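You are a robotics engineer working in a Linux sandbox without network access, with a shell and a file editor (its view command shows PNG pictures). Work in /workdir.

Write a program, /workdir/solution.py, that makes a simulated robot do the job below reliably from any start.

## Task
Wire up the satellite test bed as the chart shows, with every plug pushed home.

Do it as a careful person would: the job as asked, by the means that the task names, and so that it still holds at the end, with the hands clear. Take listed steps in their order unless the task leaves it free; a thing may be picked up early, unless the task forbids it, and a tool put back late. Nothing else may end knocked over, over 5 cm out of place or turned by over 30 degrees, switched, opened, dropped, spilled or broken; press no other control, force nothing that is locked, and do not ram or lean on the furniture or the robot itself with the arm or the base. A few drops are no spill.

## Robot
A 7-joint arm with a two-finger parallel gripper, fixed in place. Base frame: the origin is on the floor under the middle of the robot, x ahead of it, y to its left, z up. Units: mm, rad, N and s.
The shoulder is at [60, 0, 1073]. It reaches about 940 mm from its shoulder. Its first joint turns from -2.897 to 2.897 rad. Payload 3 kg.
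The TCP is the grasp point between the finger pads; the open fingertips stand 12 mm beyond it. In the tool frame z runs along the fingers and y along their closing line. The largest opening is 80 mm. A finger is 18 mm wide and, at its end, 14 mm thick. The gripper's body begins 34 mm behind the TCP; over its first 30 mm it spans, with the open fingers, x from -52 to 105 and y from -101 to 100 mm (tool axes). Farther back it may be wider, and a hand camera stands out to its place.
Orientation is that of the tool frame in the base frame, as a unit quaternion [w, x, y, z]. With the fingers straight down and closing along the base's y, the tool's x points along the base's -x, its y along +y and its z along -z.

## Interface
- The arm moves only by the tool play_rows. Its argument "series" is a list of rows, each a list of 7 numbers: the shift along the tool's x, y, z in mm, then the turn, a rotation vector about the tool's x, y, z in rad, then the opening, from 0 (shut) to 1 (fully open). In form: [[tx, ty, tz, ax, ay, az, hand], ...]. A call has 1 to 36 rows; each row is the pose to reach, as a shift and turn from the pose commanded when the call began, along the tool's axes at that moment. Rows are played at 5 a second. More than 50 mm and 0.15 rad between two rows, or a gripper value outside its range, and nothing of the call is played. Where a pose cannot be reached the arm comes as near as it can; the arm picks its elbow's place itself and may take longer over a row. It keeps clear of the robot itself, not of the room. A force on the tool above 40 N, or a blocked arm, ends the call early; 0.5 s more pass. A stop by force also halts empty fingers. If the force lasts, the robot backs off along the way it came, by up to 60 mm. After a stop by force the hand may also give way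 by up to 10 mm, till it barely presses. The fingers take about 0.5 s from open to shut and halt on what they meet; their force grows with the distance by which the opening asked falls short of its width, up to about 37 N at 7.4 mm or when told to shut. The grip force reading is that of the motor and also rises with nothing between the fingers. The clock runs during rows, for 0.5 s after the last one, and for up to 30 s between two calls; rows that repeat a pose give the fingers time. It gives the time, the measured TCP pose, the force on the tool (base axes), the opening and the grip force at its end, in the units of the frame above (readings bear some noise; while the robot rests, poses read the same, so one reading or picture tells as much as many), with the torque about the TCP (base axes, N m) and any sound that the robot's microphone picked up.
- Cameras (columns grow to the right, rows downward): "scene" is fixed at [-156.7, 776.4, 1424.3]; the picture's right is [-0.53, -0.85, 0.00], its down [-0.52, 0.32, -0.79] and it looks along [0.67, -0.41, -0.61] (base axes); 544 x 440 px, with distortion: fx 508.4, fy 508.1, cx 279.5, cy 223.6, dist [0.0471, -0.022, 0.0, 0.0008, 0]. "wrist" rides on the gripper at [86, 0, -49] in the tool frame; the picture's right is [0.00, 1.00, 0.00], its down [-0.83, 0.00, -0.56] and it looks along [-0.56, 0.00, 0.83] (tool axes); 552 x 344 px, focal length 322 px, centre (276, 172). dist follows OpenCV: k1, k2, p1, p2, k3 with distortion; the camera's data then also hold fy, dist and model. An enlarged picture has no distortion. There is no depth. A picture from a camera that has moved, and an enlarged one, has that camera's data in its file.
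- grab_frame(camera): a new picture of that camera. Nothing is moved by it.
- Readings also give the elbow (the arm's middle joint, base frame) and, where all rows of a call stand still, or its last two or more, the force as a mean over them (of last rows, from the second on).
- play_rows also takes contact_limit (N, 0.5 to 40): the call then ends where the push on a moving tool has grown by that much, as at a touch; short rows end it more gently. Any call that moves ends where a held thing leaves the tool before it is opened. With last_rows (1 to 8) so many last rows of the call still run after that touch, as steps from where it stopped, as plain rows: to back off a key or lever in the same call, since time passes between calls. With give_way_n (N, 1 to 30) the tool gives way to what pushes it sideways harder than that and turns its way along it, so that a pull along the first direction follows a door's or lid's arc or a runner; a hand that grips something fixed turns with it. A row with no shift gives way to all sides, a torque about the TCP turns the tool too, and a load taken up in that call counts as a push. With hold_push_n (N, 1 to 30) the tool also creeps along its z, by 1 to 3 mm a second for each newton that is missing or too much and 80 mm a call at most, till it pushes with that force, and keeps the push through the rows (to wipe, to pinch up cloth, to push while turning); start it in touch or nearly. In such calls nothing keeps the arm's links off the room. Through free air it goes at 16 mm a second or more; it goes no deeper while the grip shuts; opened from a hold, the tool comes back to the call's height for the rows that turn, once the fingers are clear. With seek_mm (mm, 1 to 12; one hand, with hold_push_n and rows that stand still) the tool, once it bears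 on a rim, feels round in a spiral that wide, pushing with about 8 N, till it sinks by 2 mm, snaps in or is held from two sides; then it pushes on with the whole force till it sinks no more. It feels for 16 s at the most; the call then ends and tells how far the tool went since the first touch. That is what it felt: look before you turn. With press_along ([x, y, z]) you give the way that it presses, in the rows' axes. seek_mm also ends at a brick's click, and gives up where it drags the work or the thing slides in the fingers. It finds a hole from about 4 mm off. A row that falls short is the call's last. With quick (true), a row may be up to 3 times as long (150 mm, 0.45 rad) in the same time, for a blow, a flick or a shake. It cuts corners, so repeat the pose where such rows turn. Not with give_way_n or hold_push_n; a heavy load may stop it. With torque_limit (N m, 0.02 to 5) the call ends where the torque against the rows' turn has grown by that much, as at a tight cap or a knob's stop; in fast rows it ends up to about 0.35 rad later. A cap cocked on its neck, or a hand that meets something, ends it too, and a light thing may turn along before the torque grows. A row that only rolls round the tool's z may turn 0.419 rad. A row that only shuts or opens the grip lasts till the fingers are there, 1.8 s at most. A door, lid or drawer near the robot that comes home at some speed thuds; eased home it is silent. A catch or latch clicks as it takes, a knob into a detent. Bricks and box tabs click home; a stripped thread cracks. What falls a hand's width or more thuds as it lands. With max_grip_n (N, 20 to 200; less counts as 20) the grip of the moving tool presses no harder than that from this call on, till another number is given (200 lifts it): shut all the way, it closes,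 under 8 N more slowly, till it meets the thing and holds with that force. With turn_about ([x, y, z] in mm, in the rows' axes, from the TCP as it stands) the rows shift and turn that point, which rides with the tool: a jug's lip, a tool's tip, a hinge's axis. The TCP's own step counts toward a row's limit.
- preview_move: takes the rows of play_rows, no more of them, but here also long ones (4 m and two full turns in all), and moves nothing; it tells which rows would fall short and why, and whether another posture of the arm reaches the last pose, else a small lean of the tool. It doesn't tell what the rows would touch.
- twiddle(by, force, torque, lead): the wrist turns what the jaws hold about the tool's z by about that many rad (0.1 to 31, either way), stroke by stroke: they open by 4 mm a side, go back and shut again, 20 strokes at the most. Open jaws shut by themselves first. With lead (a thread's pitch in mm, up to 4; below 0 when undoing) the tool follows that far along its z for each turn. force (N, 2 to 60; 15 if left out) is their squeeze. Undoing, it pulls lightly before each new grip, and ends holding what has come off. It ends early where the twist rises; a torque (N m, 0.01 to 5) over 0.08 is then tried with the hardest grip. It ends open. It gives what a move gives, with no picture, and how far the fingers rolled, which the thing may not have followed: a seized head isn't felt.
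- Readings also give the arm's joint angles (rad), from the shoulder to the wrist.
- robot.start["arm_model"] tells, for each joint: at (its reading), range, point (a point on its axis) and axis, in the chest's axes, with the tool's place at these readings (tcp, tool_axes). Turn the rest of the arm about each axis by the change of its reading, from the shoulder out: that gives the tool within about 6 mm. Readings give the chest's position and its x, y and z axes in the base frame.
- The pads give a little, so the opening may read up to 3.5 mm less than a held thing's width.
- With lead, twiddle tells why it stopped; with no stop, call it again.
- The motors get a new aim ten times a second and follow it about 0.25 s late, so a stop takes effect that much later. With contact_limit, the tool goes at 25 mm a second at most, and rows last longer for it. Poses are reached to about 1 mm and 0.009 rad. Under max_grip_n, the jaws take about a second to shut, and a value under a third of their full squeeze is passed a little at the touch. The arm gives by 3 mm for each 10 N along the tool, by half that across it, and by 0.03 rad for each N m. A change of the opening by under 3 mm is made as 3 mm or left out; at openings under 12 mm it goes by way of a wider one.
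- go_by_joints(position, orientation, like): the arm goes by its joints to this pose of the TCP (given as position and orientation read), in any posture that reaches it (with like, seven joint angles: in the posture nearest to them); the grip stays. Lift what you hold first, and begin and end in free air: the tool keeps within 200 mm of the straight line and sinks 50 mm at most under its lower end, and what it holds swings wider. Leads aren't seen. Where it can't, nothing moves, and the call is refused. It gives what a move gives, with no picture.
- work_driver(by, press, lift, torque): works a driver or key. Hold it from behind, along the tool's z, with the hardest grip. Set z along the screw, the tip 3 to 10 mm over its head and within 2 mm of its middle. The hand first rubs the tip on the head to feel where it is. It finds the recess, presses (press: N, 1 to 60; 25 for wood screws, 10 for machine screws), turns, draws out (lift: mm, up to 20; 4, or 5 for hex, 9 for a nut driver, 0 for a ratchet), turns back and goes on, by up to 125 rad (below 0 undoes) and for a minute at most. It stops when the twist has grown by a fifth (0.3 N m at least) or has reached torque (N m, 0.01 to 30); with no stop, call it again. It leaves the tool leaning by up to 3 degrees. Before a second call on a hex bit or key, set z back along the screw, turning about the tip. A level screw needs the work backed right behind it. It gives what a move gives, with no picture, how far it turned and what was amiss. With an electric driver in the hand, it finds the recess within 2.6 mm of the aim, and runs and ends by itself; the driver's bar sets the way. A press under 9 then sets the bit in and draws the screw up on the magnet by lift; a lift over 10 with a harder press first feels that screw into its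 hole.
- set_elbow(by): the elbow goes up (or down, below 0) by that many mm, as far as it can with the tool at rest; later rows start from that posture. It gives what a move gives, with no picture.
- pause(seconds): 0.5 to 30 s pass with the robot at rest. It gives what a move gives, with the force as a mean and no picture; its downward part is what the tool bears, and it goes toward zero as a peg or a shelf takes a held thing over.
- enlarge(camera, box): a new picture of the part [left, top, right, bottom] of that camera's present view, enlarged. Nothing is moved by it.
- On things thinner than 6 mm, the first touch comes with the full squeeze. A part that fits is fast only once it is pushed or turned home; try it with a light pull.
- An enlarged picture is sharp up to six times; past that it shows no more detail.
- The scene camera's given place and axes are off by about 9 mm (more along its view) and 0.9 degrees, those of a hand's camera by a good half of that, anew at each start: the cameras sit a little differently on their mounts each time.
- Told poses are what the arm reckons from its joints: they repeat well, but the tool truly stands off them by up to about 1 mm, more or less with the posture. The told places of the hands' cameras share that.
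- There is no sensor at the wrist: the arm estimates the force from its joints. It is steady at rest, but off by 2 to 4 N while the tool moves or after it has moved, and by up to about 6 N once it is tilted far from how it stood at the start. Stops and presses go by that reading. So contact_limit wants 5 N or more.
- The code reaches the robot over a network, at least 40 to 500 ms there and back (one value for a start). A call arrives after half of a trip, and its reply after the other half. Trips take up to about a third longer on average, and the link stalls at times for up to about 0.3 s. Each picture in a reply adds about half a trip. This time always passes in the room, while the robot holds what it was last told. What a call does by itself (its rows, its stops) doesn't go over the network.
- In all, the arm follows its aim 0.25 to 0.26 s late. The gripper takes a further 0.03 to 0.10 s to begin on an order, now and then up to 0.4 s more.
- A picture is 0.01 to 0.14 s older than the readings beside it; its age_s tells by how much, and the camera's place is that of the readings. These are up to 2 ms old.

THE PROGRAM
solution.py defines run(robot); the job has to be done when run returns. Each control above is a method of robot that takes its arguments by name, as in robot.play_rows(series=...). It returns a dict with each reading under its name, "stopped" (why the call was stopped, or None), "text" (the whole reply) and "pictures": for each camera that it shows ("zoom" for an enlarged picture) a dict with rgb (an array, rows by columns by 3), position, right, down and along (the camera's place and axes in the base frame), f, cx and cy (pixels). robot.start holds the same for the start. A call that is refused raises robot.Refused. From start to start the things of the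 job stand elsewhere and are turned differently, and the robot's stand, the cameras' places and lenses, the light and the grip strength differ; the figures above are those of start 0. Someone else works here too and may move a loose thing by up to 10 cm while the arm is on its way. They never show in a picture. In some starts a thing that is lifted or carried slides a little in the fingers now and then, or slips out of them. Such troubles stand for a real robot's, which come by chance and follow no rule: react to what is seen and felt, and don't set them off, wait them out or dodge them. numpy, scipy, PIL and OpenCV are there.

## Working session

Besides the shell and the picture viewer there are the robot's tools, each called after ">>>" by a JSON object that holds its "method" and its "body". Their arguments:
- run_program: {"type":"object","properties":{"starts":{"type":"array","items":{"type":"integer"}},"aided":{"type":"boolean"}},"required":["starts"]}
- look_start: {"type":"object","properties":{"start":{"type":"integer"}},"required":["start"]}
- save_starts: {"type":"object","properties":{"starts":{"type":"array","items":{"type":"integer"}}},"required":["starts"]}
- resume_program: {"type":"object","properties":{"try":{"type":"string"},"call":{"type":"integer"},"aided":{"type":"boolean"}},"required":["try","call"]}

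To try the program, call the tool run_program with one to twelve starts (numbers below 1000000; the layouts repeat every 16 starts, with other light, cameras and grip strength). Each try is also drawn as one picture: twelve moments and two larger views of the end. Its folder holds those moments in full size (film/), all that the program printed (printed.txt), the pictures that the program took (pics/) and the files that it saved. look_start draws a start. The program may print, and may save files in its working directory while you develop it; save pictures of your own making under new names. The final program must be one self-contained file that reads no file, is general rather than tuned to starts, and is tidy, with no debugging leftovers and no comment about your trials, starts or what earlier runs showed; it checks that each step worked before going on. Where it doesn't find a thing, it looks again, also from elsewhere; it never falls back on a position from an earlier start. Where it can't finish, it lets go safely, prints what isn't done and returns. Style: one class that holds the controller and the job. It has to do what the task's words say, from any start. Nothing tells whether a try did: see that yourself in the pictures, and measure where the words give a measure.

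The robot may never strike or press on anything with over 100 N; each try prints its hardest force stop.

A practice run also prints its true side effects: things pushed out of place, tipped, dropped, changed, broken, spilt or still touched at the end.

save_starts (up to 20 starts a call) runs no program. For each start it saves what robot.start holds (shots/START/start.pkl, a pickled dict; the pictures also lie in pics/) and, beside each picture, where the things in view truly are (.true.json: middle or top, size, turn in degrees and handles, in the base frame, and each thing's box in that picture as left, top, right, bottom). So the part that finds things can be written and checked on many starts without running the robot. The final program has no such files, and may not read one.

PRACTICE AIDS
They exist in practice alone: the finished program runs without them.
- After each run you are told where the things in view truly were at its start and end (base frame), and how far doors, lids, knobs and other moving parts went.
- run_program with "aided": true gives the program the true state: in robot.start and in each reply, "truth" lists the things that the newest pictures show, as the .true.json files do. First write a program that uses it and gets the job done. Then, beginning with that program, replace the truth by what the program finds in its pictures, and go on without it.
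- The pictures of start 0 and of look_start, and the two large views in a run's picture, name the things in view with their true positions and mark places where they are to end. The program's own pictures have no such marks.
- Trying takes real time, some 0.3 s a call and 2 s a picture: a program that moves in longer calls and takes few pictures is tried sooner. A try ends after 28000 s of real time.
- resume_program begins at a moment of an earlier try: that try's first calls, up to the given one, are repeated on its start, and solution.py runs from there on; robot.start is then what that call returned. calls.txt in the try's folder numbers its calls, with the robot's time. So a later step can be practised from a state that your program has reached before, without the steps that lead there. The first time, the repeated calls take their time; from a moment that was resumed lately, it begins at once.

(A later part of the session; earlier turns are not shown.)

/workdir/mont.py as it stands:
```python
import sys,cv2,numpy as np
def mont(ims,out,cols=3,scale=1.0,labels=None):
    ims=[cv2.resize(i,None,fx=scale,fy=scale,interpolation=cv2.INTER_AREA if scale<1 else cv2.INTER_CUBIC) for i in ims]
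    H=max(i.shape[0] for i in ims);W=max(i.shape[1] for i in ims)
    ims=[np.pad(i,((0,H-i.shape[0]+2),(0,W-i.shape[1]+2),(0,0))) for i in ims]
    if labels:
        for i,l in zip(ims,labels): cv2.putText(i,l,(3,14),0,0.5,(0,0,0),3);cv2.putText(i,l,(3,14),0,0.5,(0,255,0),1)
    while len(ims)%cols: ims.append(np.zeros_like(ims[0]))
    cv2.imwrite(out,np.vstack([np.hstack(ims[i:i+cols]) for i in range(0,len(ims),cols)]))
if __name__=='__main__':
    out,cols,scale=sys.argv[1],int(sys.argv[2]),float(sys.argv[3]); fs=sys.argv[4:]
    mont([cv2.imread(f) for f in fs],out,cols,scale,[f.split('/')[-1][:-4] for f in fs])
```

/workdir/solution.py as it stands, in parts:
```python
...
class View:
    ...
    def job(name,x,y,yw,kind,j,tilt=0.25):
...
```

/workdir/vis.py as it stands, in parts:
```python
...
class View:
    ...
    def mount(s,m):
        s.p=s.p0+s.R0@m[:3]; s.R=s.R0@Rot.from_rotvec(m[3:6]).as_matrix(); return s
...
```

View /workdir/v/a.png

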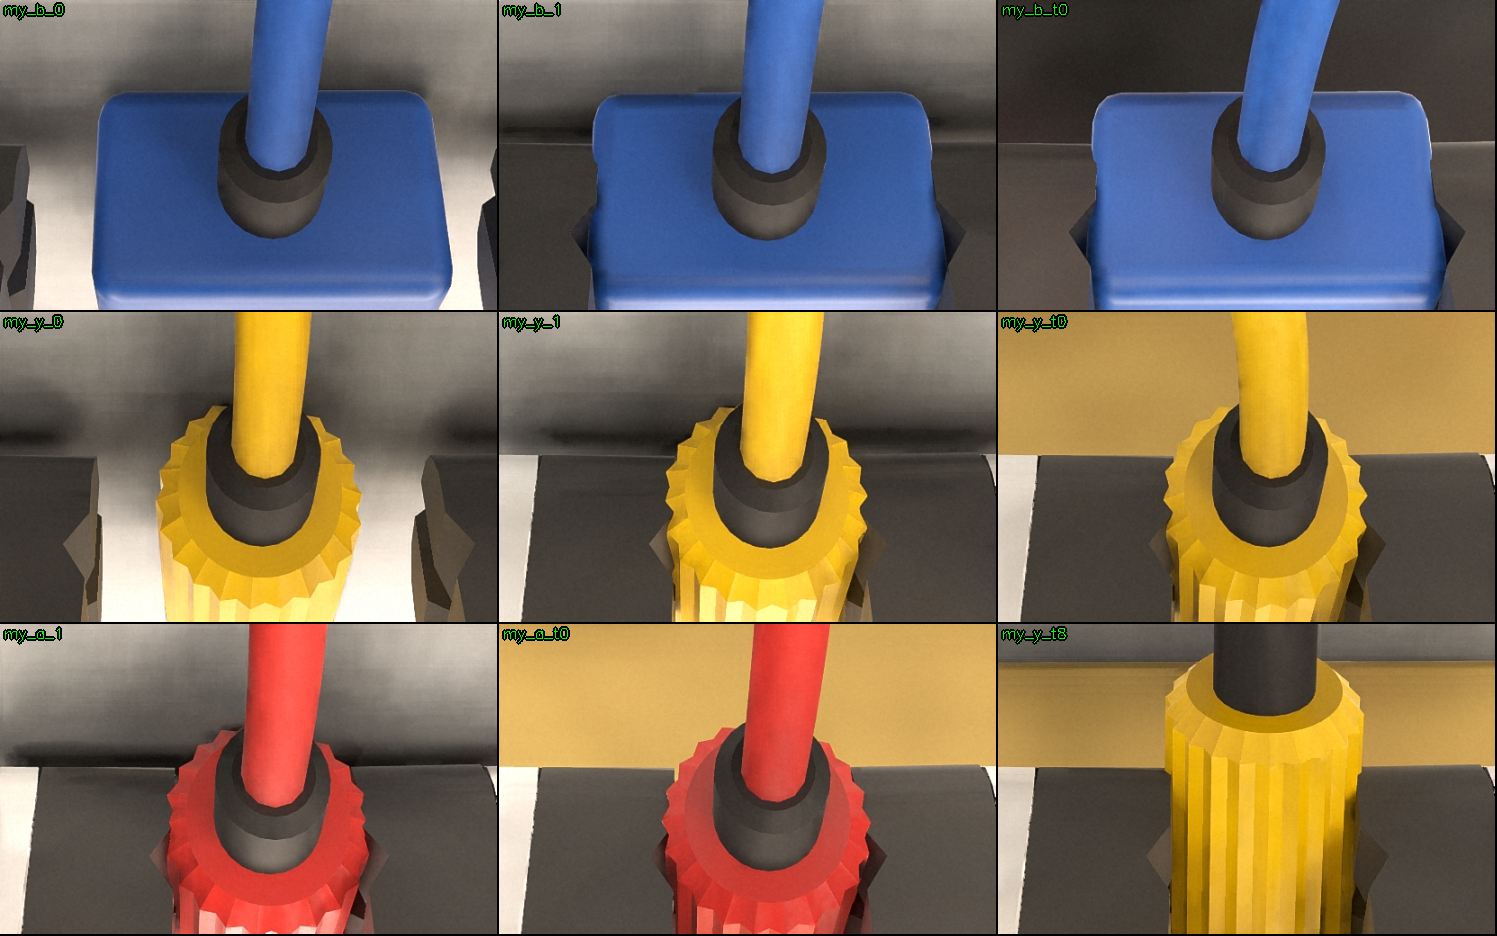

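```bash
cd /workdir && python -c "
import pickle,numpy as np
np.set_printoptions(precision=2,suppress=True,linewidth=200)
for s in (0,3,12):
    d=pickle.load(open(f'shots/{s}/start.pkl','rb')); M=d['arm_model']
    print(d['chest position'],d['position'],d['joint angles'],np.array(M['point'])[1])
print(np.array(M['range']).T); print(np.array(M['point'])); print(list(d)); print({k:v for k,v in d['pictures']['scene'].items() if k!='rgb'})
L=pickle.load(open('runs/007_start0/log.pkl','rb')); print({k:v for k,v in L[0]['pic'].items() if k!='rgb'}); print(L[0]['truth'][:2])
"; grep '##' runs/007_start0/dbg.txt | sed -n '6,12p;21,26p;36,42p' | cut -c1-150
```

```text
[0.1, -0.0, 1073.1] [495.7, -92.6, 1080.6] [-0.175, -0.316, -0.033, 2.386, -0.01, 1.07, -0.201] [60.  0.  0.]
[-0.0, 0.1, 1073.1] [378.7, 2.2, 1067.0] [0.182, -0.749, -0.162, 2.745, -0.12, 1.141, 0.115] [60.  0.  0.]
[-0.1, 0.1, 1073.0] [224.8, 435.3, 1034.1] [1.196, -0.201, 0.012, 2.396, 0.003, 0.946, 1.206] [60.  0.  0.]
[[-2.86 -1.73 -2.86  0.1  -2.86 -0.58 -3.65]
 [ 2.86  1.73  2.86  3.04  2.86  3.12  2.08]]
[[ 60.    0.    0. ]
 [ 60.    0.    0. ]
 [ 36.9 -58.7 309.6]
 [ 65.6  16.9 326.1]
 [193.5 353.  168.2]
 [193.5 353.  168.2]
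 [224.9 435.2  61.2]]
['stopped', 'text', 'time', 'position', 'orientation', 'ft_force', 'wrist_torque', 'finger_gap', 'gripper_force', 'joint angles', 'elbow', 'chest position', 'chest axes', 'pictures', 'arm_model']
{'position': array([-269.1,  685.6, 1110.9]), 'right': array([-0.34, -0.94,  0.  ]), 'down': array([-0.29,  0.11, -0.95]), 'along': array([ 0.89, -0.33, -0.31]), 'f': 531.8, 'cx': 279.5, 'cy': 223.6, 'fy': 531.6, 'dist': array([ 0.05, -0.02,  0.  ,  0.  ,  0.  ]), 'model': 'radial', 'age_s': 0.09}
{'position': array([438.4, 314.8, 783.1]), 'right': array([-0.88,  0.47,  0.  ]), 'down': array([0.32, 0.59, 0.75]), 'along': array([ 0.35,  0.66, -0.67]), 'f': 1385.5, 'cx': 215.8, 'cy': -395.6, 'age_s': 0.038}
[{'name': 'yellow coax lead', 'centre': [314.0, 332.0, 743.0], 'corners': [[300.0, 261.0, 742.0], [395.0, 391.0, 747.0], [347.0, 427.0, 747.0], [250.0, 293.0, 742.0]], 'top_z': 747.0}, {'name': 'yellow coax plug', 'centre': [362.0, 446.0, 747.0], 'size': [14.0, 14.0, 52.0], 'yaw': -37.0, 'tilt': 90, 'foot_top_z': [740.0, 754.0]}]
## p (0, 0) [  0.33 -12.42  -0.19] [-0.02 -1.04  0.01] [ 2. -4.  3.] 3s stopped in row 10: the force on the tool changed by as much as was asked; the 
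## p (1, 0) [  1.39 -11.93  -0.09] [ 0.19 -0.82  0.11] [-2. -4.  1.] 3s stopped in snap [('stops so far', '2, the hardest at 89 N'), ('stopped in row 
## p (-1, 0) [  0.05 -12.56  -0.79] [ 0.05 -0.96  0.01] [ 0. -6.  2.] 3s stopped in snap [('stops so far', '2, the hardest at 89 N'), ('stopped in row
## p (0, 1) [  0.4  -11.64   0.51] [ 0.47 -0.96  0.11] [ -4. -26.   5.] 3s None snap [('stops so far', '2, the hardest at 89 N')]
## p (0, -1) [  0.26 -12.35  -0.79] [ 0.19 -1.67 -0.89] [-0. -7.  5.] 3s stopped in snap [('stops so far', '2, the hardest at 89 N'), ('stopped in row
## p (2, 0) [  2.03 -11.57  -1.09] [ 1.25 -9.66 -1.19] [-2. -1.  2.] 2s stopped in None [('stops so far', '2, the hardest at 89 N'), ('stopped in row 
## p (-2, 0) [ -1.72 -12.49   0.21] [ -2.07 -10.01  -1.09] [ 0. -3. -0.] 2s stopped in None [('stops so far', '2, the hardest at 89 N'), ('stopped in 
## p (0, 0) [  0.16 -16.9   -0.2 ] [-0.47 -0.85  0.  ] [  1. -25.   6.] 3s None snap [('stops so far', '2, the hardest at 89 N')]
## p (1, 0) [  1.5  -16.97   0.7 ] [-0.47 -0.56  0.1 ] [ -3. -24.   5.] 3s None snap [('stops so far', '2, the hardest at 89 N')]
## p (-1, 0) [ -1.4  -16.76  -0.2 ] [-0.76 -0.56  0.  ] [  2. -23.   7.] 3s None snap [('stops so far', '2, the hardest at 89 N')]
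## p (0, 1) [ -0.27 -17.61   0.6 ] [-0.54 -0.63  0.3 ] [  1. -23.   3.] 3s None snap [('stops so far', '2, the hardest at 89 N')]
## p (0, -1) [ -0.69 -16.9   -0.5 ] [-0.54 -0.35  0.  ] [  1. -24.   6.] 3s None snap [('stops so far', '2, the hardest at 89 N')]
## p (2, 0) [  1.85 -17.18   0.1 ] [  2.14 -13.08  -3.2 ] [-1. -0. -1.] 2s stopped in None [('stops so far', '2, the hardest at 89 N'), ('stopped in r
## p (0, 0) [ -0.28 -13.21   0.1 ] [-0.63 -0.13 -0.  ] [  2. -21.   6.] 3s None snap [('stops so far', '2, the hardest at 89 N')]
## p (1, 0) [  1.35 -13.28   0.1 ] [-0.49  0.58 -0.3 ] [ -1. -20.   5.] 3s None snap [('stops so far', '2, the hardest at 89 N')]
## p (-1, 0) [ -1.2  -13.28   0.6 ] [-0.42  1.36 -0.2 ] [  1. -17.   2.] 3s None snap [('stops so far', '2, the hardest at 89 N')]
## p (0, 1) [  0.36 -13.14   1.1 ] [-0.28  2.06  0.6 ] [ -1. -17.   2.] 3s None snap [('stops so far', '2, the hardest at 89 N')]
## p (0, -1) [ -0.21 -12.86  -1.  ] [-0.49  2.42 -0.3 ] [  1. -14.   3.] 3s None snap [('stops so far', '2, the hardest at 89 N')]
## p (2, 0) [  2.05 -13.    -0.1 ] [-0.35  2.56 -0.5 ] [ -2. -12.   2.] 3s None snap [('stops so far', '2, the hardest at 89 N')]
## p (-2, 0) [ -2.19 -13.14   0.1 ] [-0.42  2.35 -0.4 ] [  3. -15.   3.] 3s None snap [('stops so far', '2, the hardest at 89 N')]
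```

```bash
mkdir -p /workdir/src && cd /workdir && cat > src/a_head.py <<'EOF'
"""Wire up the satellite test bed as its chart shows.

The job is done in the bed's frame: its origin lies on the bench under the middle of the row of
sockets, x points into the boxes, y to the left and z up.  A plug's frame has its origin in the
middle of the coloured body and x toward the pin.  Units are mm, rad and N.
"""
import functools
import itertools
from types import SimpleNamespace as Record

import cv2
import numpy as np
from scipy import ndimage
from scipy.optimize import least_squares
from scipy.spatial.transform import Rotation

X, Y, Z = np.eye(3)

# The test bed's front panel, from left to right.
SOCKET_KINDS = "yellow yellow blue red red red red blue red blue red blue".split()
SOCKET_PITCH = [0, 75, 50, 50, 85, 50, 50, 85, 50, 50, 80, 50]
SOCKETS = np.outer(sum(SOCKET_PITCH) / 2 - np.cumsum(SOCKET_PITCH), Y) + 30 * Z
BOX_HEIGHT = 55.0
GOLD_BOX_SPAN = 525.0

# The three kinds of lead: colour, the plug's width, its pin's length and the socket's hole.
KINDS = {
    "red": Record(hue=0, spread=22, saturation=0.40, width=14.0, pin=10.0, hole=(7.0, 7.0), flat=False),
    "blue": Record(hue=222, spread=25, saturation=0.36, width=24.0, pin=9.0, hole=(16.2, 6.4), flat=True),
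    "yellow": Record(hue=48, spread=18, saturation=0.48, width=14.0, pin=14.0, hole=(5.0, 5.0), flat=False),
}
BODY = 12.0  # from a plug's origin to either end of its body
NECK = 19.0  # from there to the end of its boot, and to the front of its collar
REST = 7.0  # half a plug's height
BOOT_RADIUS = 3.5
CABLE_LENGTH = 400.0


# ---------------------------------------------------------------- geometry

def attitude(yaw, pitch=0.0, roll=0.0):
    return Rotation.from_euler("ZYX", [yaw, pitch, roll]).as_matrix()


def facing(yaw, tilt=0.0):
    """The tool with its fingers down and its camera looking along yaw; tilt swings the fingers forward."""
    return attitude(yaw, -tilt) @ np.diag([-1.0, 1.0, -1.0])


def wrap(angle):
    return (angle + np.pi) % (2 * np.pi) - np.pi


def length(vectors):
    return np.linalg.norm(vectors, axis=-1)


def direction(yaw):
    return np.stack([np.cos(yaw), np.sin(yaw), np.zeros_like(yaw)], -1)


def grid(xs, ys, zs):
    return np.stack(np.meshgrid(xs, ys, zs, indexing="ij"), -1).astype(float)


def pairings(items):
    """All ways to split the items into pairs."""
    if not items:
        yield []
    for k in range(1, len(items)):
        for rest in pairings(items[1:k] + items[k + 1:]):
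            yield [(items[0], items[k])] + rest


# ---------------------------------------------------------------- pictures

def view_of(picture, mount=np.zeros(6), bed=np.zeros(4)):
    """A picture with its camera in the frame bed (x, y, z, yaw), set right by its mount (shift, turn)."""
    told = Rotation.from_matrix(np.column_stack([picture[k] for k in ("right", "down", "along")])).as_matrix()
    axes = attitude(bed[3])
    return Record(rgb=np.asarray(picture["rgb"]), f=picture["f"],
                  centre=np.array([picture["cx"], picture["cy"]]) - 0.5,
                  p=(picture["position"] + told @ mount[:3] - bed[:3]) @ axes,
                  R=axes.T @ told @ Rotation.from_rotvec(mount[3:]).as_matrix())


def project(view, points):
    seen = (points - view.p) @ view.R
    return view.centre + view.f * seen[..., :2] / np.maximum(seen[..., 2:], 1.0)


def sample(view, image, points, outside=0.0):
    """The values that a one-channel image of this view has at the given points."""
    pixels = project(view, points)
    return ndimage.map_coordinates(image, [pixels[..., 1], pixels[..., 0]], output=np.float32, order=1, cval=outside)


def colour_cast(rgb):
    rgb = rgb.reshape(-1, 3) + 1.0
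    return np.median(rgb / rgb.mean(1, keepdims=True), axis=0)


def to_hsv(rgb, cast):
    return cv2.split(cv2.cvtColor(cv2.GaussianBlur((rgb / cast).astype(np.float32), (0, 0), 0.6), cv2.COLOR_RGB2HSV))


def colour_masks(rgb, cast, pale=0.0):
    """For each kind of lead, how surely each pixel has its colour (0 to 1)."""
    hue, saturation, value = to_hsv(rgb, cast)
    lit = np.clip((saturation * value - 14) / 12, 0, 1)
    return {name: lit * np.clip(0.5 + (kind.spread - abs((hue - kind.hue + 180) % 360 - 180)) / 10, 0, 1)
            * np.clip(0.5 + (saturation + pale - kind.saturation) / 0.2, 0, 1) for name, kind in KINDS.items()}


# ---------------------------------------------------------------- the bed

def rough_bed(view):
    """The bed's frame, roughly, from its two gold boxes; None if the view doesn't show them."""
    hue, saturation, value = to_hsv(view.rgb, colour_cast(view.rgb))
    gold = ((hue > 30) & (hue < 58) & (saturation > 0.3) & (value > 40)).astype(np.uint8)
    gold = ndimage.binary_fill_holes(cv2.morphologyEx(gold, cv2.MORPH_CLOSE, np.ones((7, 7))))
    gold = cv2.morphologyEx(gold.astype(np.uint8), cv2.MORPH_OPEN, np.ones((9, 9)))
    count, _, stats, middles = cv2.connectedComponentsWithStats(gold)
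    best, bed = 1800.0, None
    for pair in map(list, itertools.combinations(range(1, count), 2)):
        rays = np.c_[(middles[pair] - view.centre) / view.f, [1, 1]] @ view.R.T
        if rays[:, 2].max() > -0.1:
            continue
        rays /= -rays[:, 2:]
        rays *= GOLD_BOX_SPAN / length(rays[0] - rays[1])
        areas = stats[pair, cv2.CC_STAT_AREA] * (rays @ view.R[:, 2] / view.f) ** 2
        middle = view.p + rays.mean(0)
        if best < areas.min() and areas.max() < 22000 and 400 < length(middle[:2]) < 1100 and 500 < middle[2] < 1000:
            inward = np.cross(Z, rays[0] - rays[1])
            inward *= np.sign(inward @ middle)
            yaw = np.arctan2(inward[1], inward[0])
            best, bed = areas.min(), np.r_[middle + attitude(yaw) @ [-20, 50, -30], yaw]
    return bed


def plate_template(kind):
    """A socket's dark hole in its light plate, at two pixels to the millimetre."""
    y, z = np.meshgrid(np.arange(-101.5, 102) / 8, np.arange(-61.5, 62) / 8)
    width, height = kind.hole
    hole = (abs(y) < width / 2) & (abs(z) < height / 2) if kind.flat else np.hypot(y, z) < width / 2
    plate = cv2.resize(1 - hole.astype(np.float32), None, fx=0.25, fy=0.25, interpolation=cv2.INTER_AREA)
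    return cv2.GaussianBlur(plate, (0, 0), 1.2)


def find_sockets(view):
    """The numbers of the sockets that a view shows, and their pixels."""
    face = grid([0], np.arange(-480, 480, 0.5), np.arange(-60, 120, 0.5))[0].swapaxes(0, 1)
    grey = sample(view, view.rgb.mean(2) + 1, face)
    scores = np.array([np.pad(cv2.matchTemplate(grey, plate_template(kind), cv2.TM_CCOEFF_NORMED), [[15], [25]])
                       for kind in KINDS.values()])
    best = scores.max(0) * (ndimage.minimum_filter(grey, (33, 53), mode="constant") > 0)
    holes, flat = [], []
    for i, j in np.argwhere((best == ndimage.maximum_filter(best, 40)) & (best > 0.8)):
        k = scores[:, i, j].argmax()
        across, upward = ((a - c) / (2 * (a - 2 * b + c)) for a, b, c in
                          (scores[k, i, j - 1:j + 2], scores[k, i - 1:i + 2, j]))
        holes.append(face[i, j] + (across * Y + upward * Z) / 2)
        flat.append(list(KINDS.values())[k].flat)
    if len(holes) < 3:
        return [], []
    holes = np.array(holes)
    alike = np.equal.outer(flat, [KINDS[name].flat for name in SOCKET_KINDS])
    scale, shift = grid(np.arange(0.75, 1.3, 0.01), np.arange(-120, 120, 2), [0]).reshape(-1, 3).T[:2]
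    rows = shift[:, None] + np.outer(scale, SOCKETS[:, 1])
    misses = np.where(alike, abs(holes[:, 1, None] - rows[:, None]), 99.0)
    miss = misses[np.argmax(np.maximum(0, 1 - (misses.min(2) / 12) ** 2).sum(1) - abs(shift) / 400)]
    matched = miss.min(1) < 10
    return miss.argmin(1)[matched], project(view, holes[matched])


def adjust_bed(sightings, mount, bed):
    """The camera's mount and the bed's frame that best explain the sightings, and the error left in pixels."""
    def misfit(x):
        errors = [project(view_of(picture, x[:6], x[6:]), SOCKETS[numbers]) - pixels
                  for picture, numbers, pixels in sightings]
        return np.r_[np.concatenate(errors).ravel(), x[:3] / 25, x[3:6] / 0.04]

    scale = [1, 1, 1, 0.01, 0.01, 0.01, 1, 1, 1, 0.01]
    fit = least_squares(misfit, np.r_[mount, bed], x_scale=scale)
    fit = least_squares(misfit, fit.x, x_scale=scale, loss="soft_l1", f_scale=0.3)
    return fit.x[:6], fit.x[6:], np.mean(abs(fit.fun[:-6]))


EOF
cat > src/b_chart.py <<'EOF'
# ---------------------------------------------------------------- the chart

def terminal_rows(rgb):
    """Each straight row of black dots on white that has one dot for each socket, the bed's left first."""
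    value = rgb.max(2).astype(np.float32)
    paper = cv2.morphologyEx(value, cv2.MORPH_CLOSE, np.ones((25, 25)))
    disc = cv2.getStructuringElement(cv2.MORPH_ELLIPSE, (7, 7))
    ink = cv2.morphologyEx((value < 0.5 * paper).astype(np.uint8), cv2.MORPH_OPEN, disc)
    _, _, stats, middles = cv2.connectedComponentsWithStats(ink)
    dots = middles[(stats[:, 2:4].max(1) < 26) & (stats[:, 4] > 0.6 * stats[:, 2] * stats[:, 3])]
    dots = dots[np.argsort(-dots[:, 0])]
    for first, last in itertools.combinations(dots, 2):
        span = length(last - first)
        way = (last - first) / span
        along, aside = (dots - first) @ way, (dots - first) @ [-way[1], way[0]]
        row = dots[(abs(aside) < 3) & (along > -1) & (along < span + 1)]
        if len(row) == len(SOCKETS):
            yield row


def read_chart(rgb, cast):
    """The pairs of sockets that the chart's coloured lines join; None if it can't be read."""
    masks = colour_masks(rgb, cast, pale=0.08)

    def inked(name, pixels):
        return ndimage.map_coordinates(masks[name], [pixels[..., 1], pixels[..., 0]], order=1) > 0.4

    def corner(name, dot, outward, pitch):
        ways = direction(outward + np.arange(-0.9, 0.9, 0.01))[:, None, :2]
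        rays = dot + ways * np.arange(0.4 * pitch, 8 * pitch)[:, None]
        blank = ~np.any([inked(other, rays) for other in KINDS], axis=0)
        ended = np.cumsum(ndimage.minimum_filter1d(blank, int(pitch / 4), axis=1, mode="constant"), axis=1) > 0
        line = inked(name, rays) & ~ended
        best = line.sum(1).argmax()
        return rays[best, np.flatnonzero(line[best])[-3]] if line[best].sum() > 0.3 * pitch else None

    for row in terminal_rows(rgb):
        pitch = length(row[-1] - row[0]) / len(row)
        outward = np.arctan2(*(row[-1] - row[0])[::-1]) + np.pi / 2
        corners = [corner(name, dot, outward, pitch) for name, dot in zip(SOCKET_KINDS, row)]
        if any(c is None for c in corners):
            continue
        drawn = {(i, j): inked(SOCKET_KINDS[i], np.linspace(corners[i], corners[j], 100)).mean()
                 for i, j in itertools.combinations(range(len(row)), 2)}
        links = []
        for name in KINDS:
            sockets = [k for k, kind in enumerate(SOCKET_KINDS) if kind == name]
            links += max(pairings(sockets), key=lambda pairs: min(drawn[pair] for pair in pairs))
        if min(drawn[link] for link in links) > 0.65:
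            return links
    return None


EOF
cat > t_chart.py <<'EOF'
import glob,pickle,time
for f in ('a_head','b_chart'): exec(open(f'src/{f}.py').read().replace("        if min(drawn[link]","        print([round(drawn[l],2) for l in links],max(v for k,v in drawn.items() if k not in links and SOCKET_KINDS[k[0]]==SOCKET_KINDS[k[1]]))\n        if min(drawn[link]"))
np.set_printoptions(legacy='1.25')
for f in sorted(glob.glob('runs/005*/log.pkl')):
    L=pickle.load(open(f,'rb')); e=[x for x in L if x['name']=='chart'][0]; top=[x for x in L if x['name']=='top1'][0]
    rgb=cv2.resize(np.asarray(e['pic']['rgb'],np.uint8),None,fx=2,fy=2,interpolation=cv2.INTER_CUBIC)
    t=time.time(); print(f,len(list(terminal_rows(rgb))),read_chart(rgb,colour_cast(np.asarray(top['pic']['rgb']))),round(time.time()-t,1))
for s in range(16):
    d=pickle.load(open(f'shots/{s}/start.pkl','rb')); print(s,rough_bed(view_of(d['pictures']['scene'])).round(2),end='; ')
EOF
python t_chart.py
```

```text
[1.0, 0.84, 0.92, 1.0, 1.0, 1.0] 0.27
runs/005_start1/log.pkl 5 [(3, 4), (5, 8), (6, 10), (2, 7), (9, 11), (0, 1)] 0.9
[1.0, 0.85, 0.92, 1.0, 1.0, 1.0] 0.3
runs/005_start10/log.pkl 4 [(3, 4), (5, 8), (6, 10), (2, 7), (9, 11), (0, 1)] 0.7
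[1.0, 0.84, 0.93, 1.0, 1.0, 1.0] 0.26
runs/005_start12/log.pkl 1 [(3, 4), (5, 8), (6, 10), (2, 7), (9, 11), (0, 1)] 0.2
[1.0, 0.81, 0.92, 1.0, 1.0, 1.0] 0.28
runs/005_start13/log.pkl 4 [(3, 4), (5, 8), (6, 10), (2, 7), (9, 11), (0, 1)] 0.8
[1.0, 0.83, 0.93, 1.0, 1.0, 1.0] 0.27
runs/005_start15/log.pkl 1 [(3, 4), (5, 8), (6, 10), (2, 7), (9, 11), (0, 1)] 0.2
[1.0, 0.84, 0.92, 1.0, 1.0, 1.0] 0.26
runs/005_start3/log.pkl 9 [(3, 4), (5, 8), (6, 10), (2, 7), (9, 11), (0, 1)] 1.3
[1.0, 0.85, 0.92, 1.0, 1.0, 1.0] 0.26
runs/005_start4/log.pkl 1 [(3, 4), (5, 8), (6, 10), (2, 7), (9, 11), (0, 1)] 0.3
[1.0, 0.85, 0.93, 1.0, 1.0, 1.0] 0.23
runs/005_start6/log.pkl 2 [(3, 4), (5, 8), (6, 10), (2, 7), (9, 11), (0, 1)] 0.3
[1.0, 0.83, 0.93, 1.0, 1.0, 1.0] 0.25
runs/005_start7/log.pkl 2 [(3, 4), (5, 8), (6, 10), (2, 7), (9, 11), (0, 1)] 0.5
[1.0, 0.84, 0.92, 1.0, 1.0, 1.0] 0.29
runs/005_start8/log.pkl 1 [(3, 4), (5, 8), (6, 10), (2, 7), (9, 11), (0, 1)] 0.3
0 [579.35 417.01 773.7    0.79]; 1 [548.28 550.9  730.79   0.74]; 2 [514.77 446.95 746.04   0.75]; 3 [ 7.7076e+02 -8.8770e+01  7.4746e+02  1.0000e-02]; 4 [ 7.5636e+02 -1.0445e+02  7.3806e+02  1.0000e-02]; 5 [508.05 580.42 724.55   0.83]; 6 [594.25 465.06 746.84   0.78]; 7 [536.55 552.21 735.23   0.8 ]; 8 [539.29 548.18 735.18   0.77]; 9 [702.21 -23.66 755.45  -0.  ]; 10 [419.07 528.56 763.94   0.78]; 11 [540.9  479.76 755.73   0.8 ]; 12 [638.05 433.06 741.61   0.77]; 13 [585.43 412.83 760.48   0.79]; 14 [503.48 535.02 752.73   0.8 ]; 15 [580.75 475.96 761.11   0.8 ]; 
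```

```bash
cd /workdir && cat > src/f_ctrl.py <<'EOF'
class Wiring:
    """The controller and the job."""

    def __init__(self, robot):
        self.robot = robot
        self.shoulder = np.add(robot.start["chest position"], robot.start["arm_model"]["point"][1])
        self.reply = robot.start
        self.opening = min(80.0, robot.start["finger_gap"])
        self.bed = np.zeros(4)
        self.mount = np.zeros(6)
        self.cast = np.ones(3)
        self.links = []
        self.leads = []
        self.seated = set()
        lens = view_of(robot.start["pictures"]["wrist"])
        self.lens = Record(p=(lens.p - self.p) @ self.R, R=self.R.T @ lens.R, f=lens.f, centre=lens.centre,
                           size=np.array(lens.rgb.shape[1::-1]))

    # ------------------------------------------------------------ moving

    @property
    def p(self):
        return (self.reply["position"] - self.bed[:3]) @ attitude(self.bed[3])

    @property
    def R(self):
        return attitude(-self.bed[3]) @ Rotation.from_quat(np.roll(self.reply["orientation"], -1)).as_matrix()

    def from_shoulder(self, p):
        return p - (self.shoulder - self.bed[:3]) @ attitude(self.bed[3])

    def reaches(self, p, R):
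        """Whether the arm gets to this pose with its elbow still bent and its last joint off its stops."""
        wrist = self.from_shoulder(p - 207 * R[:, 2])
        x, y, z = wrist @ R
        twist = wrap(np.arctan2(-R[1, 0], -R[0, 0]) - np.arctan2(wrist[1], wrist[0]))
        return 200 < np.hypot(z, np.hypot(x, y) - 88) < 700 and -1.8 < twist < 2.3

    def move(self, p=None, R=None, opening=None, step=45.0, guard=None, rest=0):
        """Go straight to a pose; False if a force cut the move short."""
        p = self.p if p is None else p
        R = self.R if R is None else R
        self.opening = self.opening if opening is None else opening
        limit = {"contact_limit": guard} if guard else {}
        for _ in range(4):
            whole = np.r_[(p - self.p) @ self.R, Rotation.from_matrix(self.R.T @ R).as_rotvec()]
            count = int(np.ceil(max(1, length(whole[:3]) / step, length(whole[3:]) / 0.13)))
            parts = np.minimum(1, np.arange(1, count + rest + 1) / count)[:36]
            rows = [[*(whole * part).tolist(), float(self.opening / 80)] for part in parts]
            self.reply = self.robot.play_rows(series=rows, **limit)
            if self.reply["stopped"] or parts[-1] == 1:
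                break
        return not self.reply["stopped"]

    # ------------------------------------------------------------ looking

    def aim(self, target, yaw, tilt, offset):
        """Bring the camera to target + offset (in the axes of yaw), or as near as the arm reaches."""
        R = facing(yaw, tilt)
        p = target + attitude(yaw) @ offset - R @ self.lens.p
        outward = self.from_shoulder(p) * [1, 1, 0]
        p = next((q for q in np.linspace(p, p - outward * (1 - 450 / length(outward)), 60) if self.reaches(q, R)), p)
        if not self.move(p, R, rest=2):
            raise RuntimeError("the arm was stopped on its way to a viewpoint")

    def picture(self, box):
        return self.robot.enlarge(camera="wrist", box=[float(edge) for edge in box])["pictures"]["zoom"]

    def studied(self, picture):
        view = view_of(picture, self.mount, self.bed)
        view.masks = colour_masks(view.rgb, self.cast)
        view.value = to_hsv(view.rgb, self.cast)[2]
        return view

    def close_view(self, target, zoom):
        """An enlarged view of what is round the target."""
        size = self.lens.size / zoom
        corner = np.clip(project(self.lens, (target - self.p) @ self.R) - size / 2, 0, self.lens.size - size)
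        return self.studied(self.picture(np.r_[corner, corner + size].round()))

    def wide_picture(self):
        """The camera's whole view at twice its resolution."""
        half = self.lens.size / 2
        tiles = [[self.picture(np.r_[half * [i, j], half * [i + 1, j + 1]]) for i in range(2)] for j in range(2)]
        return {**tiles[0][0], "rgb": np.vstack([np.hstack([tile["rgb"] for tile in row]) for row in tiles])}

    # ------------------------------------------------------------ finding the bed and the chart

    def rough_beds(self):
        """Guesses at the bed's frame: from the scene camera, then from the hand's camera on a round."""
        yield rough_bed(view_of(self.robot.start["pictures"]["scene"]))
        for yaw in (0.4, 0.8, 1.2, 0.6, 0.0, -0.4, -0.8):
            self.bed = np.zeros(4)
            self.move(self.shoulder + 400 * direction(yaw) + 200 * Z, facing(yaw), rest=2)
            for camera in ("wrist", "scene"):
                yield rough_bed(view_of(self.robot.grab_frame(camera=camera)["pictures"][camera]))

    def survey(self):
        """Find the bed's frame and the camera's true mount from views of the sockets from all round."""
        stations = [(0, 400, 0, 0.2), (230, 230, 0.5, 0.3), (200, 210, -0.3, 0.1), (50, 200, 0, -0.05),
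                    (0, 200, 0, 0.45), (-200, 210, 0.3, 0.2), (-230, 230, -0.5, 0.3)]
        for bed in self.rough_beds():
            if bed is None:
                continue
            self.bed, self.mount, sightings = bed, np.zeros(6), []
            for left, distance, yaw, tilt in stations:
                self.aim(left * Y + 30 * Z, yaw, tilt, -distance * facing(0, tilt) @ self.lens.R[:, 2])
                picture = self.robot.grab_frame(camera="wrist")["pictures"]["wrist"]
                numbers, pixels = find_sockets(view_of(picture, self.mount, self.bed))
                if len(numbers) >= (3 if sightings else 7):
                    sightings.append((picture, numbers, pixels))
                    self.mount, self.bed, error = adjust_bed(sightings, self.mount, self.bed)
                if not sightings or error > 1:
                    break
            if len(sightings) >= 5 and error < 0.5:
                return
        raise RuntimeError("the test bed wasn't found")

EOF
cat > collect.py <<'EOF'
import pickle
def run(robot):
    w=Wiring(robot); w.survey(); D=dict(bed=w.bed,mount=w.mount,truth=robot.start['truth'],close=[])
    w.aim(np.zeros(3),0,-0.3,[-280,0,620]); D['over']=w.wide_picture(); D['overp']=w.p
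    D['truth']=robot.grab_frame(camera='wrist')['truth']
    T=[]
    for t in D['truth']:
        if t['name'].endswith('plug'):
            k=t['name'].split()[0]; yaw=wrap(np.radians(t['yaw']+90)-w.bed[3])
            if abs(yaw)>1.57: yaw=wrap(yaw+np.pi)
            p=(t['centre']-w.bed[:3])@attitude(w.bed[3])-direction(yaw)*KINDS[k].pin/2
            T.append((k,p,yaw))
    T.sort(key=lambda t:-t[1][1]); D['T']=T
    for k,p,yaw in [T[i] for i in (0,3,4,7,8,-1)]:
        pics=[]
        for off in ([-135,0,150],[-55,85,165],[-55,-85,165]):
            w.aim(p,yaw,0.1,off)
            size = w.lens.size / 1.6
            corner = np.clip(project(w.lens, (p+8*Z - w.p) @ w.R) - size / 2, 0, w.lens.size - size)
            pics.append(w.picture(np.r_[corner, corner + size].round()))
        D['close'].append((k,p,yaw,pics))
    pickle.dump(D,open('D.pkl','wb'))
EOF
cat src/a_head.py src/b_chart.py src/f_ctrl.py collect.py > solution.py && python -c "import solution"
```

```text
(no output)
```

>>> {"method": "run_program", "body": {"starts": [3,12,10,0], "aided": true}}

```text
start 3: the program ran to its end; ended at 62 s after 56 calls; force stops 0; side effects: none; picture: runs/008_start3/film.png
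truly, at the start (base frame, mm): yellow coax lead middle [601.0, 19.0, 748.0]; yellow coax plug middle [692.0, 101.0, 747.0], turned -63.0 degrees; yellow coax plug middle [719.0, 48.0, 747.0], turned -63.0 degrees; red power lead middle [514.0, 252.0, 743.0]; red power plug middle [635.0, 249.0, 747.0], turned -106.0 degrees; red power plug middle [618.0, 191.0, 747.0], turned -106.0 degrees; red power lead middle [619.0, -196.0, 743.0]; red power plug middle [735.0, -164.0, 747.0], turned -88.0 degrees; red power plug middle [737.0, -224.0, 747.0], turned -89.0 degrees; red power lead middle [504.0, -246.0, 744.0]; red power plug middle [624.0, -267.0, 747.0], turned -113.0 degrees; red power plug middle [601.0, -313.0, 747.0], turned -112.0 degrees; blue data lead middle [534.0, 2.0, 743.0]; blue data plug middle [655.0, -5.0, 747.0], turned -108.0 degrees; blue data plug middle [636.0, -62.0, 747.0], turned -108.0 degrees; blue data lead middle [466.0, -412.0, 741.0]
truly, at the end (base frame, mm): yellow coax lead middle [601.0, 19.0, 748.0]; yellow coax plug middle [692.0, 101.0, 747.0], turned -63.0 degrees; yellow coax plug middle [719.0, 48.0, 747.0], turned -63.0 degrees; red power lead middle [514.0, 252.0, 743.0]; red power plug middle [635.0, 249.0, 747.0], turned -106.0 degrees; red power plug middle [618.0, 191.0, 747.0], turned -106.0 degrees; red power lead middle [619.0, -196.0, 743.0]; red power plug middle [735.0, -164.0, 747.0], turned -88.0 degrees; red power plug middle [737.0, -224.0, 747.0], turned -89.0 degrees; red power lead middle [504.0, -246.0, 744.0]; red power plug middle [624.0, -267.0, 747.0], turned -113.0 degrees; red power plug middle [601.0, -313.0, 747.0], turned -112.0 degrees; blue data lead middle [534.0, 2.0, 743.0]; blue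 data plug middle [655.0, -5.0, 747.0], turned -108.0 degrees; blue data plug middle [636.0, -62.0, 747.0], turned -108.0 degrees; blue data lead middle [466.0, -412.0, 741.0]

start 12: the program ran to its end; ended at 89 s after 56 calls; force stops 0; side effects: none; picture: runs/008_start12/film.png
truly, at the start (base frame, mm): yellow coax lead middle [423.0, 447.0, 743.0]; yellow coax plug middle [433.0, 571.0, 747.0], turned -19.0 degrees; yellow coax plug middle [490.0, 551.0, 747.0], turned -19.0 degrees; red power lead middle [255.0, 643.0, 743.0]; red power plug middle [364.0, 695.0, 747.0], turned -79.0 degrees; red power plug middle [375.0, 636.0, 747.0], turned -79.0 degrees; red power lead middle [594.0, 247.0, 743.0]; red power plug middle [641.0, 358.0, 747.0], turned -37.0 degrees; red power plug middle [688.0, 322.0, 747.0], turned -37.0 degrees; red power lead middle [720.0, 154.0, 748.0]; red power plug middle [758.0, 270.0, 747.0], turned -35.0 degrees; red power plug middle [807.0, 235.0, 747.0], turned -35.0 degrees; blue data lead middle [468.0, 288.0, 743.0]; blue data plug middle [491.0, 406.0, 747.0], turned -25.0 degrees; blue data plug middle [546.0, 381.0, 747.0], turned -25.0 degrees; blue data lead middle [673.0, 55.0, 743.0]
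truly, at the end (base frame, mm): yellow coax lead middle [423.0, 447.0, 743.0]; yellow coax plug middle [433.0, 571.0, 747.0], turned -19.0 degrees; yellow coax plug middle [490.0, 551.0, 747.0], turned -19.0 degrees; red power lead middle [255.0, 643.0, 743.0]; red power plug middle [364.0, 695.0, 747.0], turned -79.0 degrees; red power plug middle [375.0, 636.0, 747.0], turned -79.0 degrees; red power lead middle [594.0, 247.0, 743.0]; red power plug middle [641.0, 358.0, 747.0], turned -37.0 degrees; red power plug middle [688.0, 322.0, 747.0], turned -37.0 degrees; red power lead middle [720.0, 154.0, 748.0]; red power plug middle [758.0, 270.0, 747.0], turned -35.0 degrees; red power plug middle [807.0, 235.0, 747.0], turned -35.0 degrees; blue data lead middle [468.0, 288.0, 743.0]; blue data plug middle [491.0, 406.0, 747.0], turned -25.0 degrees; blue data plug middle [546.0, 381.0, 747.0], turned -25.0 degrees; blue data lead middle [673.0, 55.0, 743.0]

start 10: the program ran to its end; ended at 59 s after 56 calls; force stops 0; side effects: none; picture: runs/008_start10/film.png
truly, at the start (base frame, mm): yellow coax lead middle [116.0, 497.0, 744.0]; yellow coax plug middle [181.0, 602.0, 747.0], turned -46.0 degrees; yellow coax plug middle [223.0, 559.0, 747.0], turned -47.0 degrees; red power lead middle [111.0, 600.0, 743.0]; red power plug middle [131.0, 719.0, 747.0], turned -23.0 degrees; red power plug middle [186.0, 695.0, 747.0], turned -23.0 degrees; red power lead middle [328.0, 380.0, 743.0]; red power plug middle [423.0, 461.0, 747.0], turned -70.0 degrees; red power plug middle [443.0, 405.0, 747.0], turned -70.0 degrees; red power lead middle [392.0, 161.0, 743.0]; red power plug middle [414.0, 280.0, 747.0], turned -25.0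 degrees; red power plug middle [468.0, 255.0, 747.0], turned -25.0 degrees; blue data lead middle [213.0, 419.0, 743.0]; blue data plug middle [307.0, 494.0, 747.0], turned -66.0 degrees; blue data plug middle [332.0, 439.0, 747.0], turned -66.0 degrees; blue data lead middle [547.0, 146.0, 743.0]
truly, at the end (base frame, mm): yellow coax lead middle [116.0, 497.0, 744.0]; yellow coax plug middle [181.0, 602.0, 747.0], turned -46.0 degrees; yellow coax plug middle [223.0, 559.0, 747.0], turned -47.0 degrees; red power lead middle [111.0, 600.0, 743.0]; red power plug middle [131.0, 719.0, 747.0], turned -23.0 degrees; red power plug middle [186.0, 695.0, 747.0], turned -23.0 degrees; red power lead middle [328.0, 380.0, 743.0]; red power plug middle [423.0, 461.0, 747.0], turned -70.0 degrees; red power plug middle [443.0, 405.0, 747.0], turned -70.0 degrees; red power lead middle [392.0, 161.0, 743.0]; red power plug middle [414.0, 280.0, 747.0], turned -25.0 degrees; red power plug middle [468.0, 255.0, 747.0], turned -25.0 degrees; blue data lead middle [213.0, 419.0, 743.0]; blue data plug middle [307.0, 494.0, 747.0], turned -66.0 degrees; blue data plug middle [332.0, 439.0, 747.0], turned -66.0 degrees; blue data lead middle [547.0, 146.0, 743.0]

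start 0: the program ran to its end; ended at 61 s after 56 calls; force stops 0; side effects: none; picture: runs/008_start0/film.png
truly, at the start (base frame, mm): yellow coax lead middle [314.0, 332.0, 743.0]; yellow coax plug middle [362.0, 446.0, 747.0], turned -37.0 degrees; yellow coax plug middle [409.0, 411.0, 747.0], turned -37.0 degrees; red power lead middle [244.0, 430.0, 743.0]; red power plug middle [241.0, 551.0, 747.0], turned -13.0 degrees; red power plug middle [299.0, 538.0, 747.0], turned -13.0 degrees; red power lead middle [596.0, 190.0, 744.0]; red power plug middle [609.0, 305.0, 747.0], turned -19.0 degrees; red power plug middle [666.0, 285.0, 747.0], turned -19.0 degrees; red power lead middle [534.0, 129.0, 743.0]; red power plug middle [630.0, 203.0, 747.0], turned -67.0 degrees; red power plug middle [653.0, 148.0, 747.0], turned -67.0 degrees; blue data lead middle [457.0, 288.0, 743.0]; blue data plug middle [486.0, 405.0, 747.0], turned -28.0 degrees; blue data plug middle [539.0, 377.0, 747.0], turned -28.0 degrees; blue data lead middle [737.0, 34.0, 743.0]
truly, at the end (base frame, mm): yellow coax lead middle [314.0, 332.0, 743.0]; yellow coax plug middle [362.0, 446.0, 747.0], turned -37.0 degrees; yellow coax plug middle [409.0, 411.0, 747.0], turned -37.0 degrees; red power lead middle [244.0, 430.0, 743.0]; red power plug middle [241.0, 551.0, 747.0], turned -13.0 degrees; red power plug middle [299.0, 538.0, 747.0], turned -13.0 degrees; red power lead middle [596.0, 190.0, 744.0]; red power plug middle [609.0, 305.0, 747.0], turned -19.0 degrees; red power plug middle [666.0, 285.0, 747.0], turned -19.0 degrees; red power lead middle [534.0, 129.0, 743.0]; red power plug middle [630.0, 203.0, 747.0], turned -67.0 degrees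; red power plug middle [653.0, 148.0, 747.0], turned -67.0 degrees; blue data lead middle [457.0, 288.0, 743.0]; blue data plug middle [486.0, 405.0, 747.0], turned -28.0 degrees; blue data plug middle [539.0, 377.0, 747.0], turned -28.0 degrees; blue data lead middle [737.0, 34.0, 743.0]
```

```bash
cd /workdir && cat > t1.py <<'EOF'
import pickle
for f in ('a_head','b_chart'): exec(open(f'src/{f}.py').read())
from mont import mont
ims=[]
for s in (3,10):
    D=pickle.load(open(f'runs/008_start{s}/D.pkl','rb')); rgb=D['over']['rgb']; print(D['bed'],D['overp'],rgb.dtype)
    cast=colour_cast(rgb[:400]); M=colour_masks(rgb,cast)
    m=np.dstack([M['blue'],M['yellow'],np.maximum(M['red'],M['yellow'])])*255
    ims+=[rgb[:520,:,::-1],m[:520].astype(np.uint8)]
mont(ims,'v/a.png',2,0.8)
EOF
python t1.py
```

```text
[ 7.65086346e+02 -9.56758712e+01  7.40415491e+02  1.60008964e-03] [-211.98547294    0.71506775  547.7845091 ] uint8
[433.50325591 506.26316962 739.90028106   0.78470152] [-2.12249782e+02  2.19036525e-02  5.47799719e+02] uint8
```

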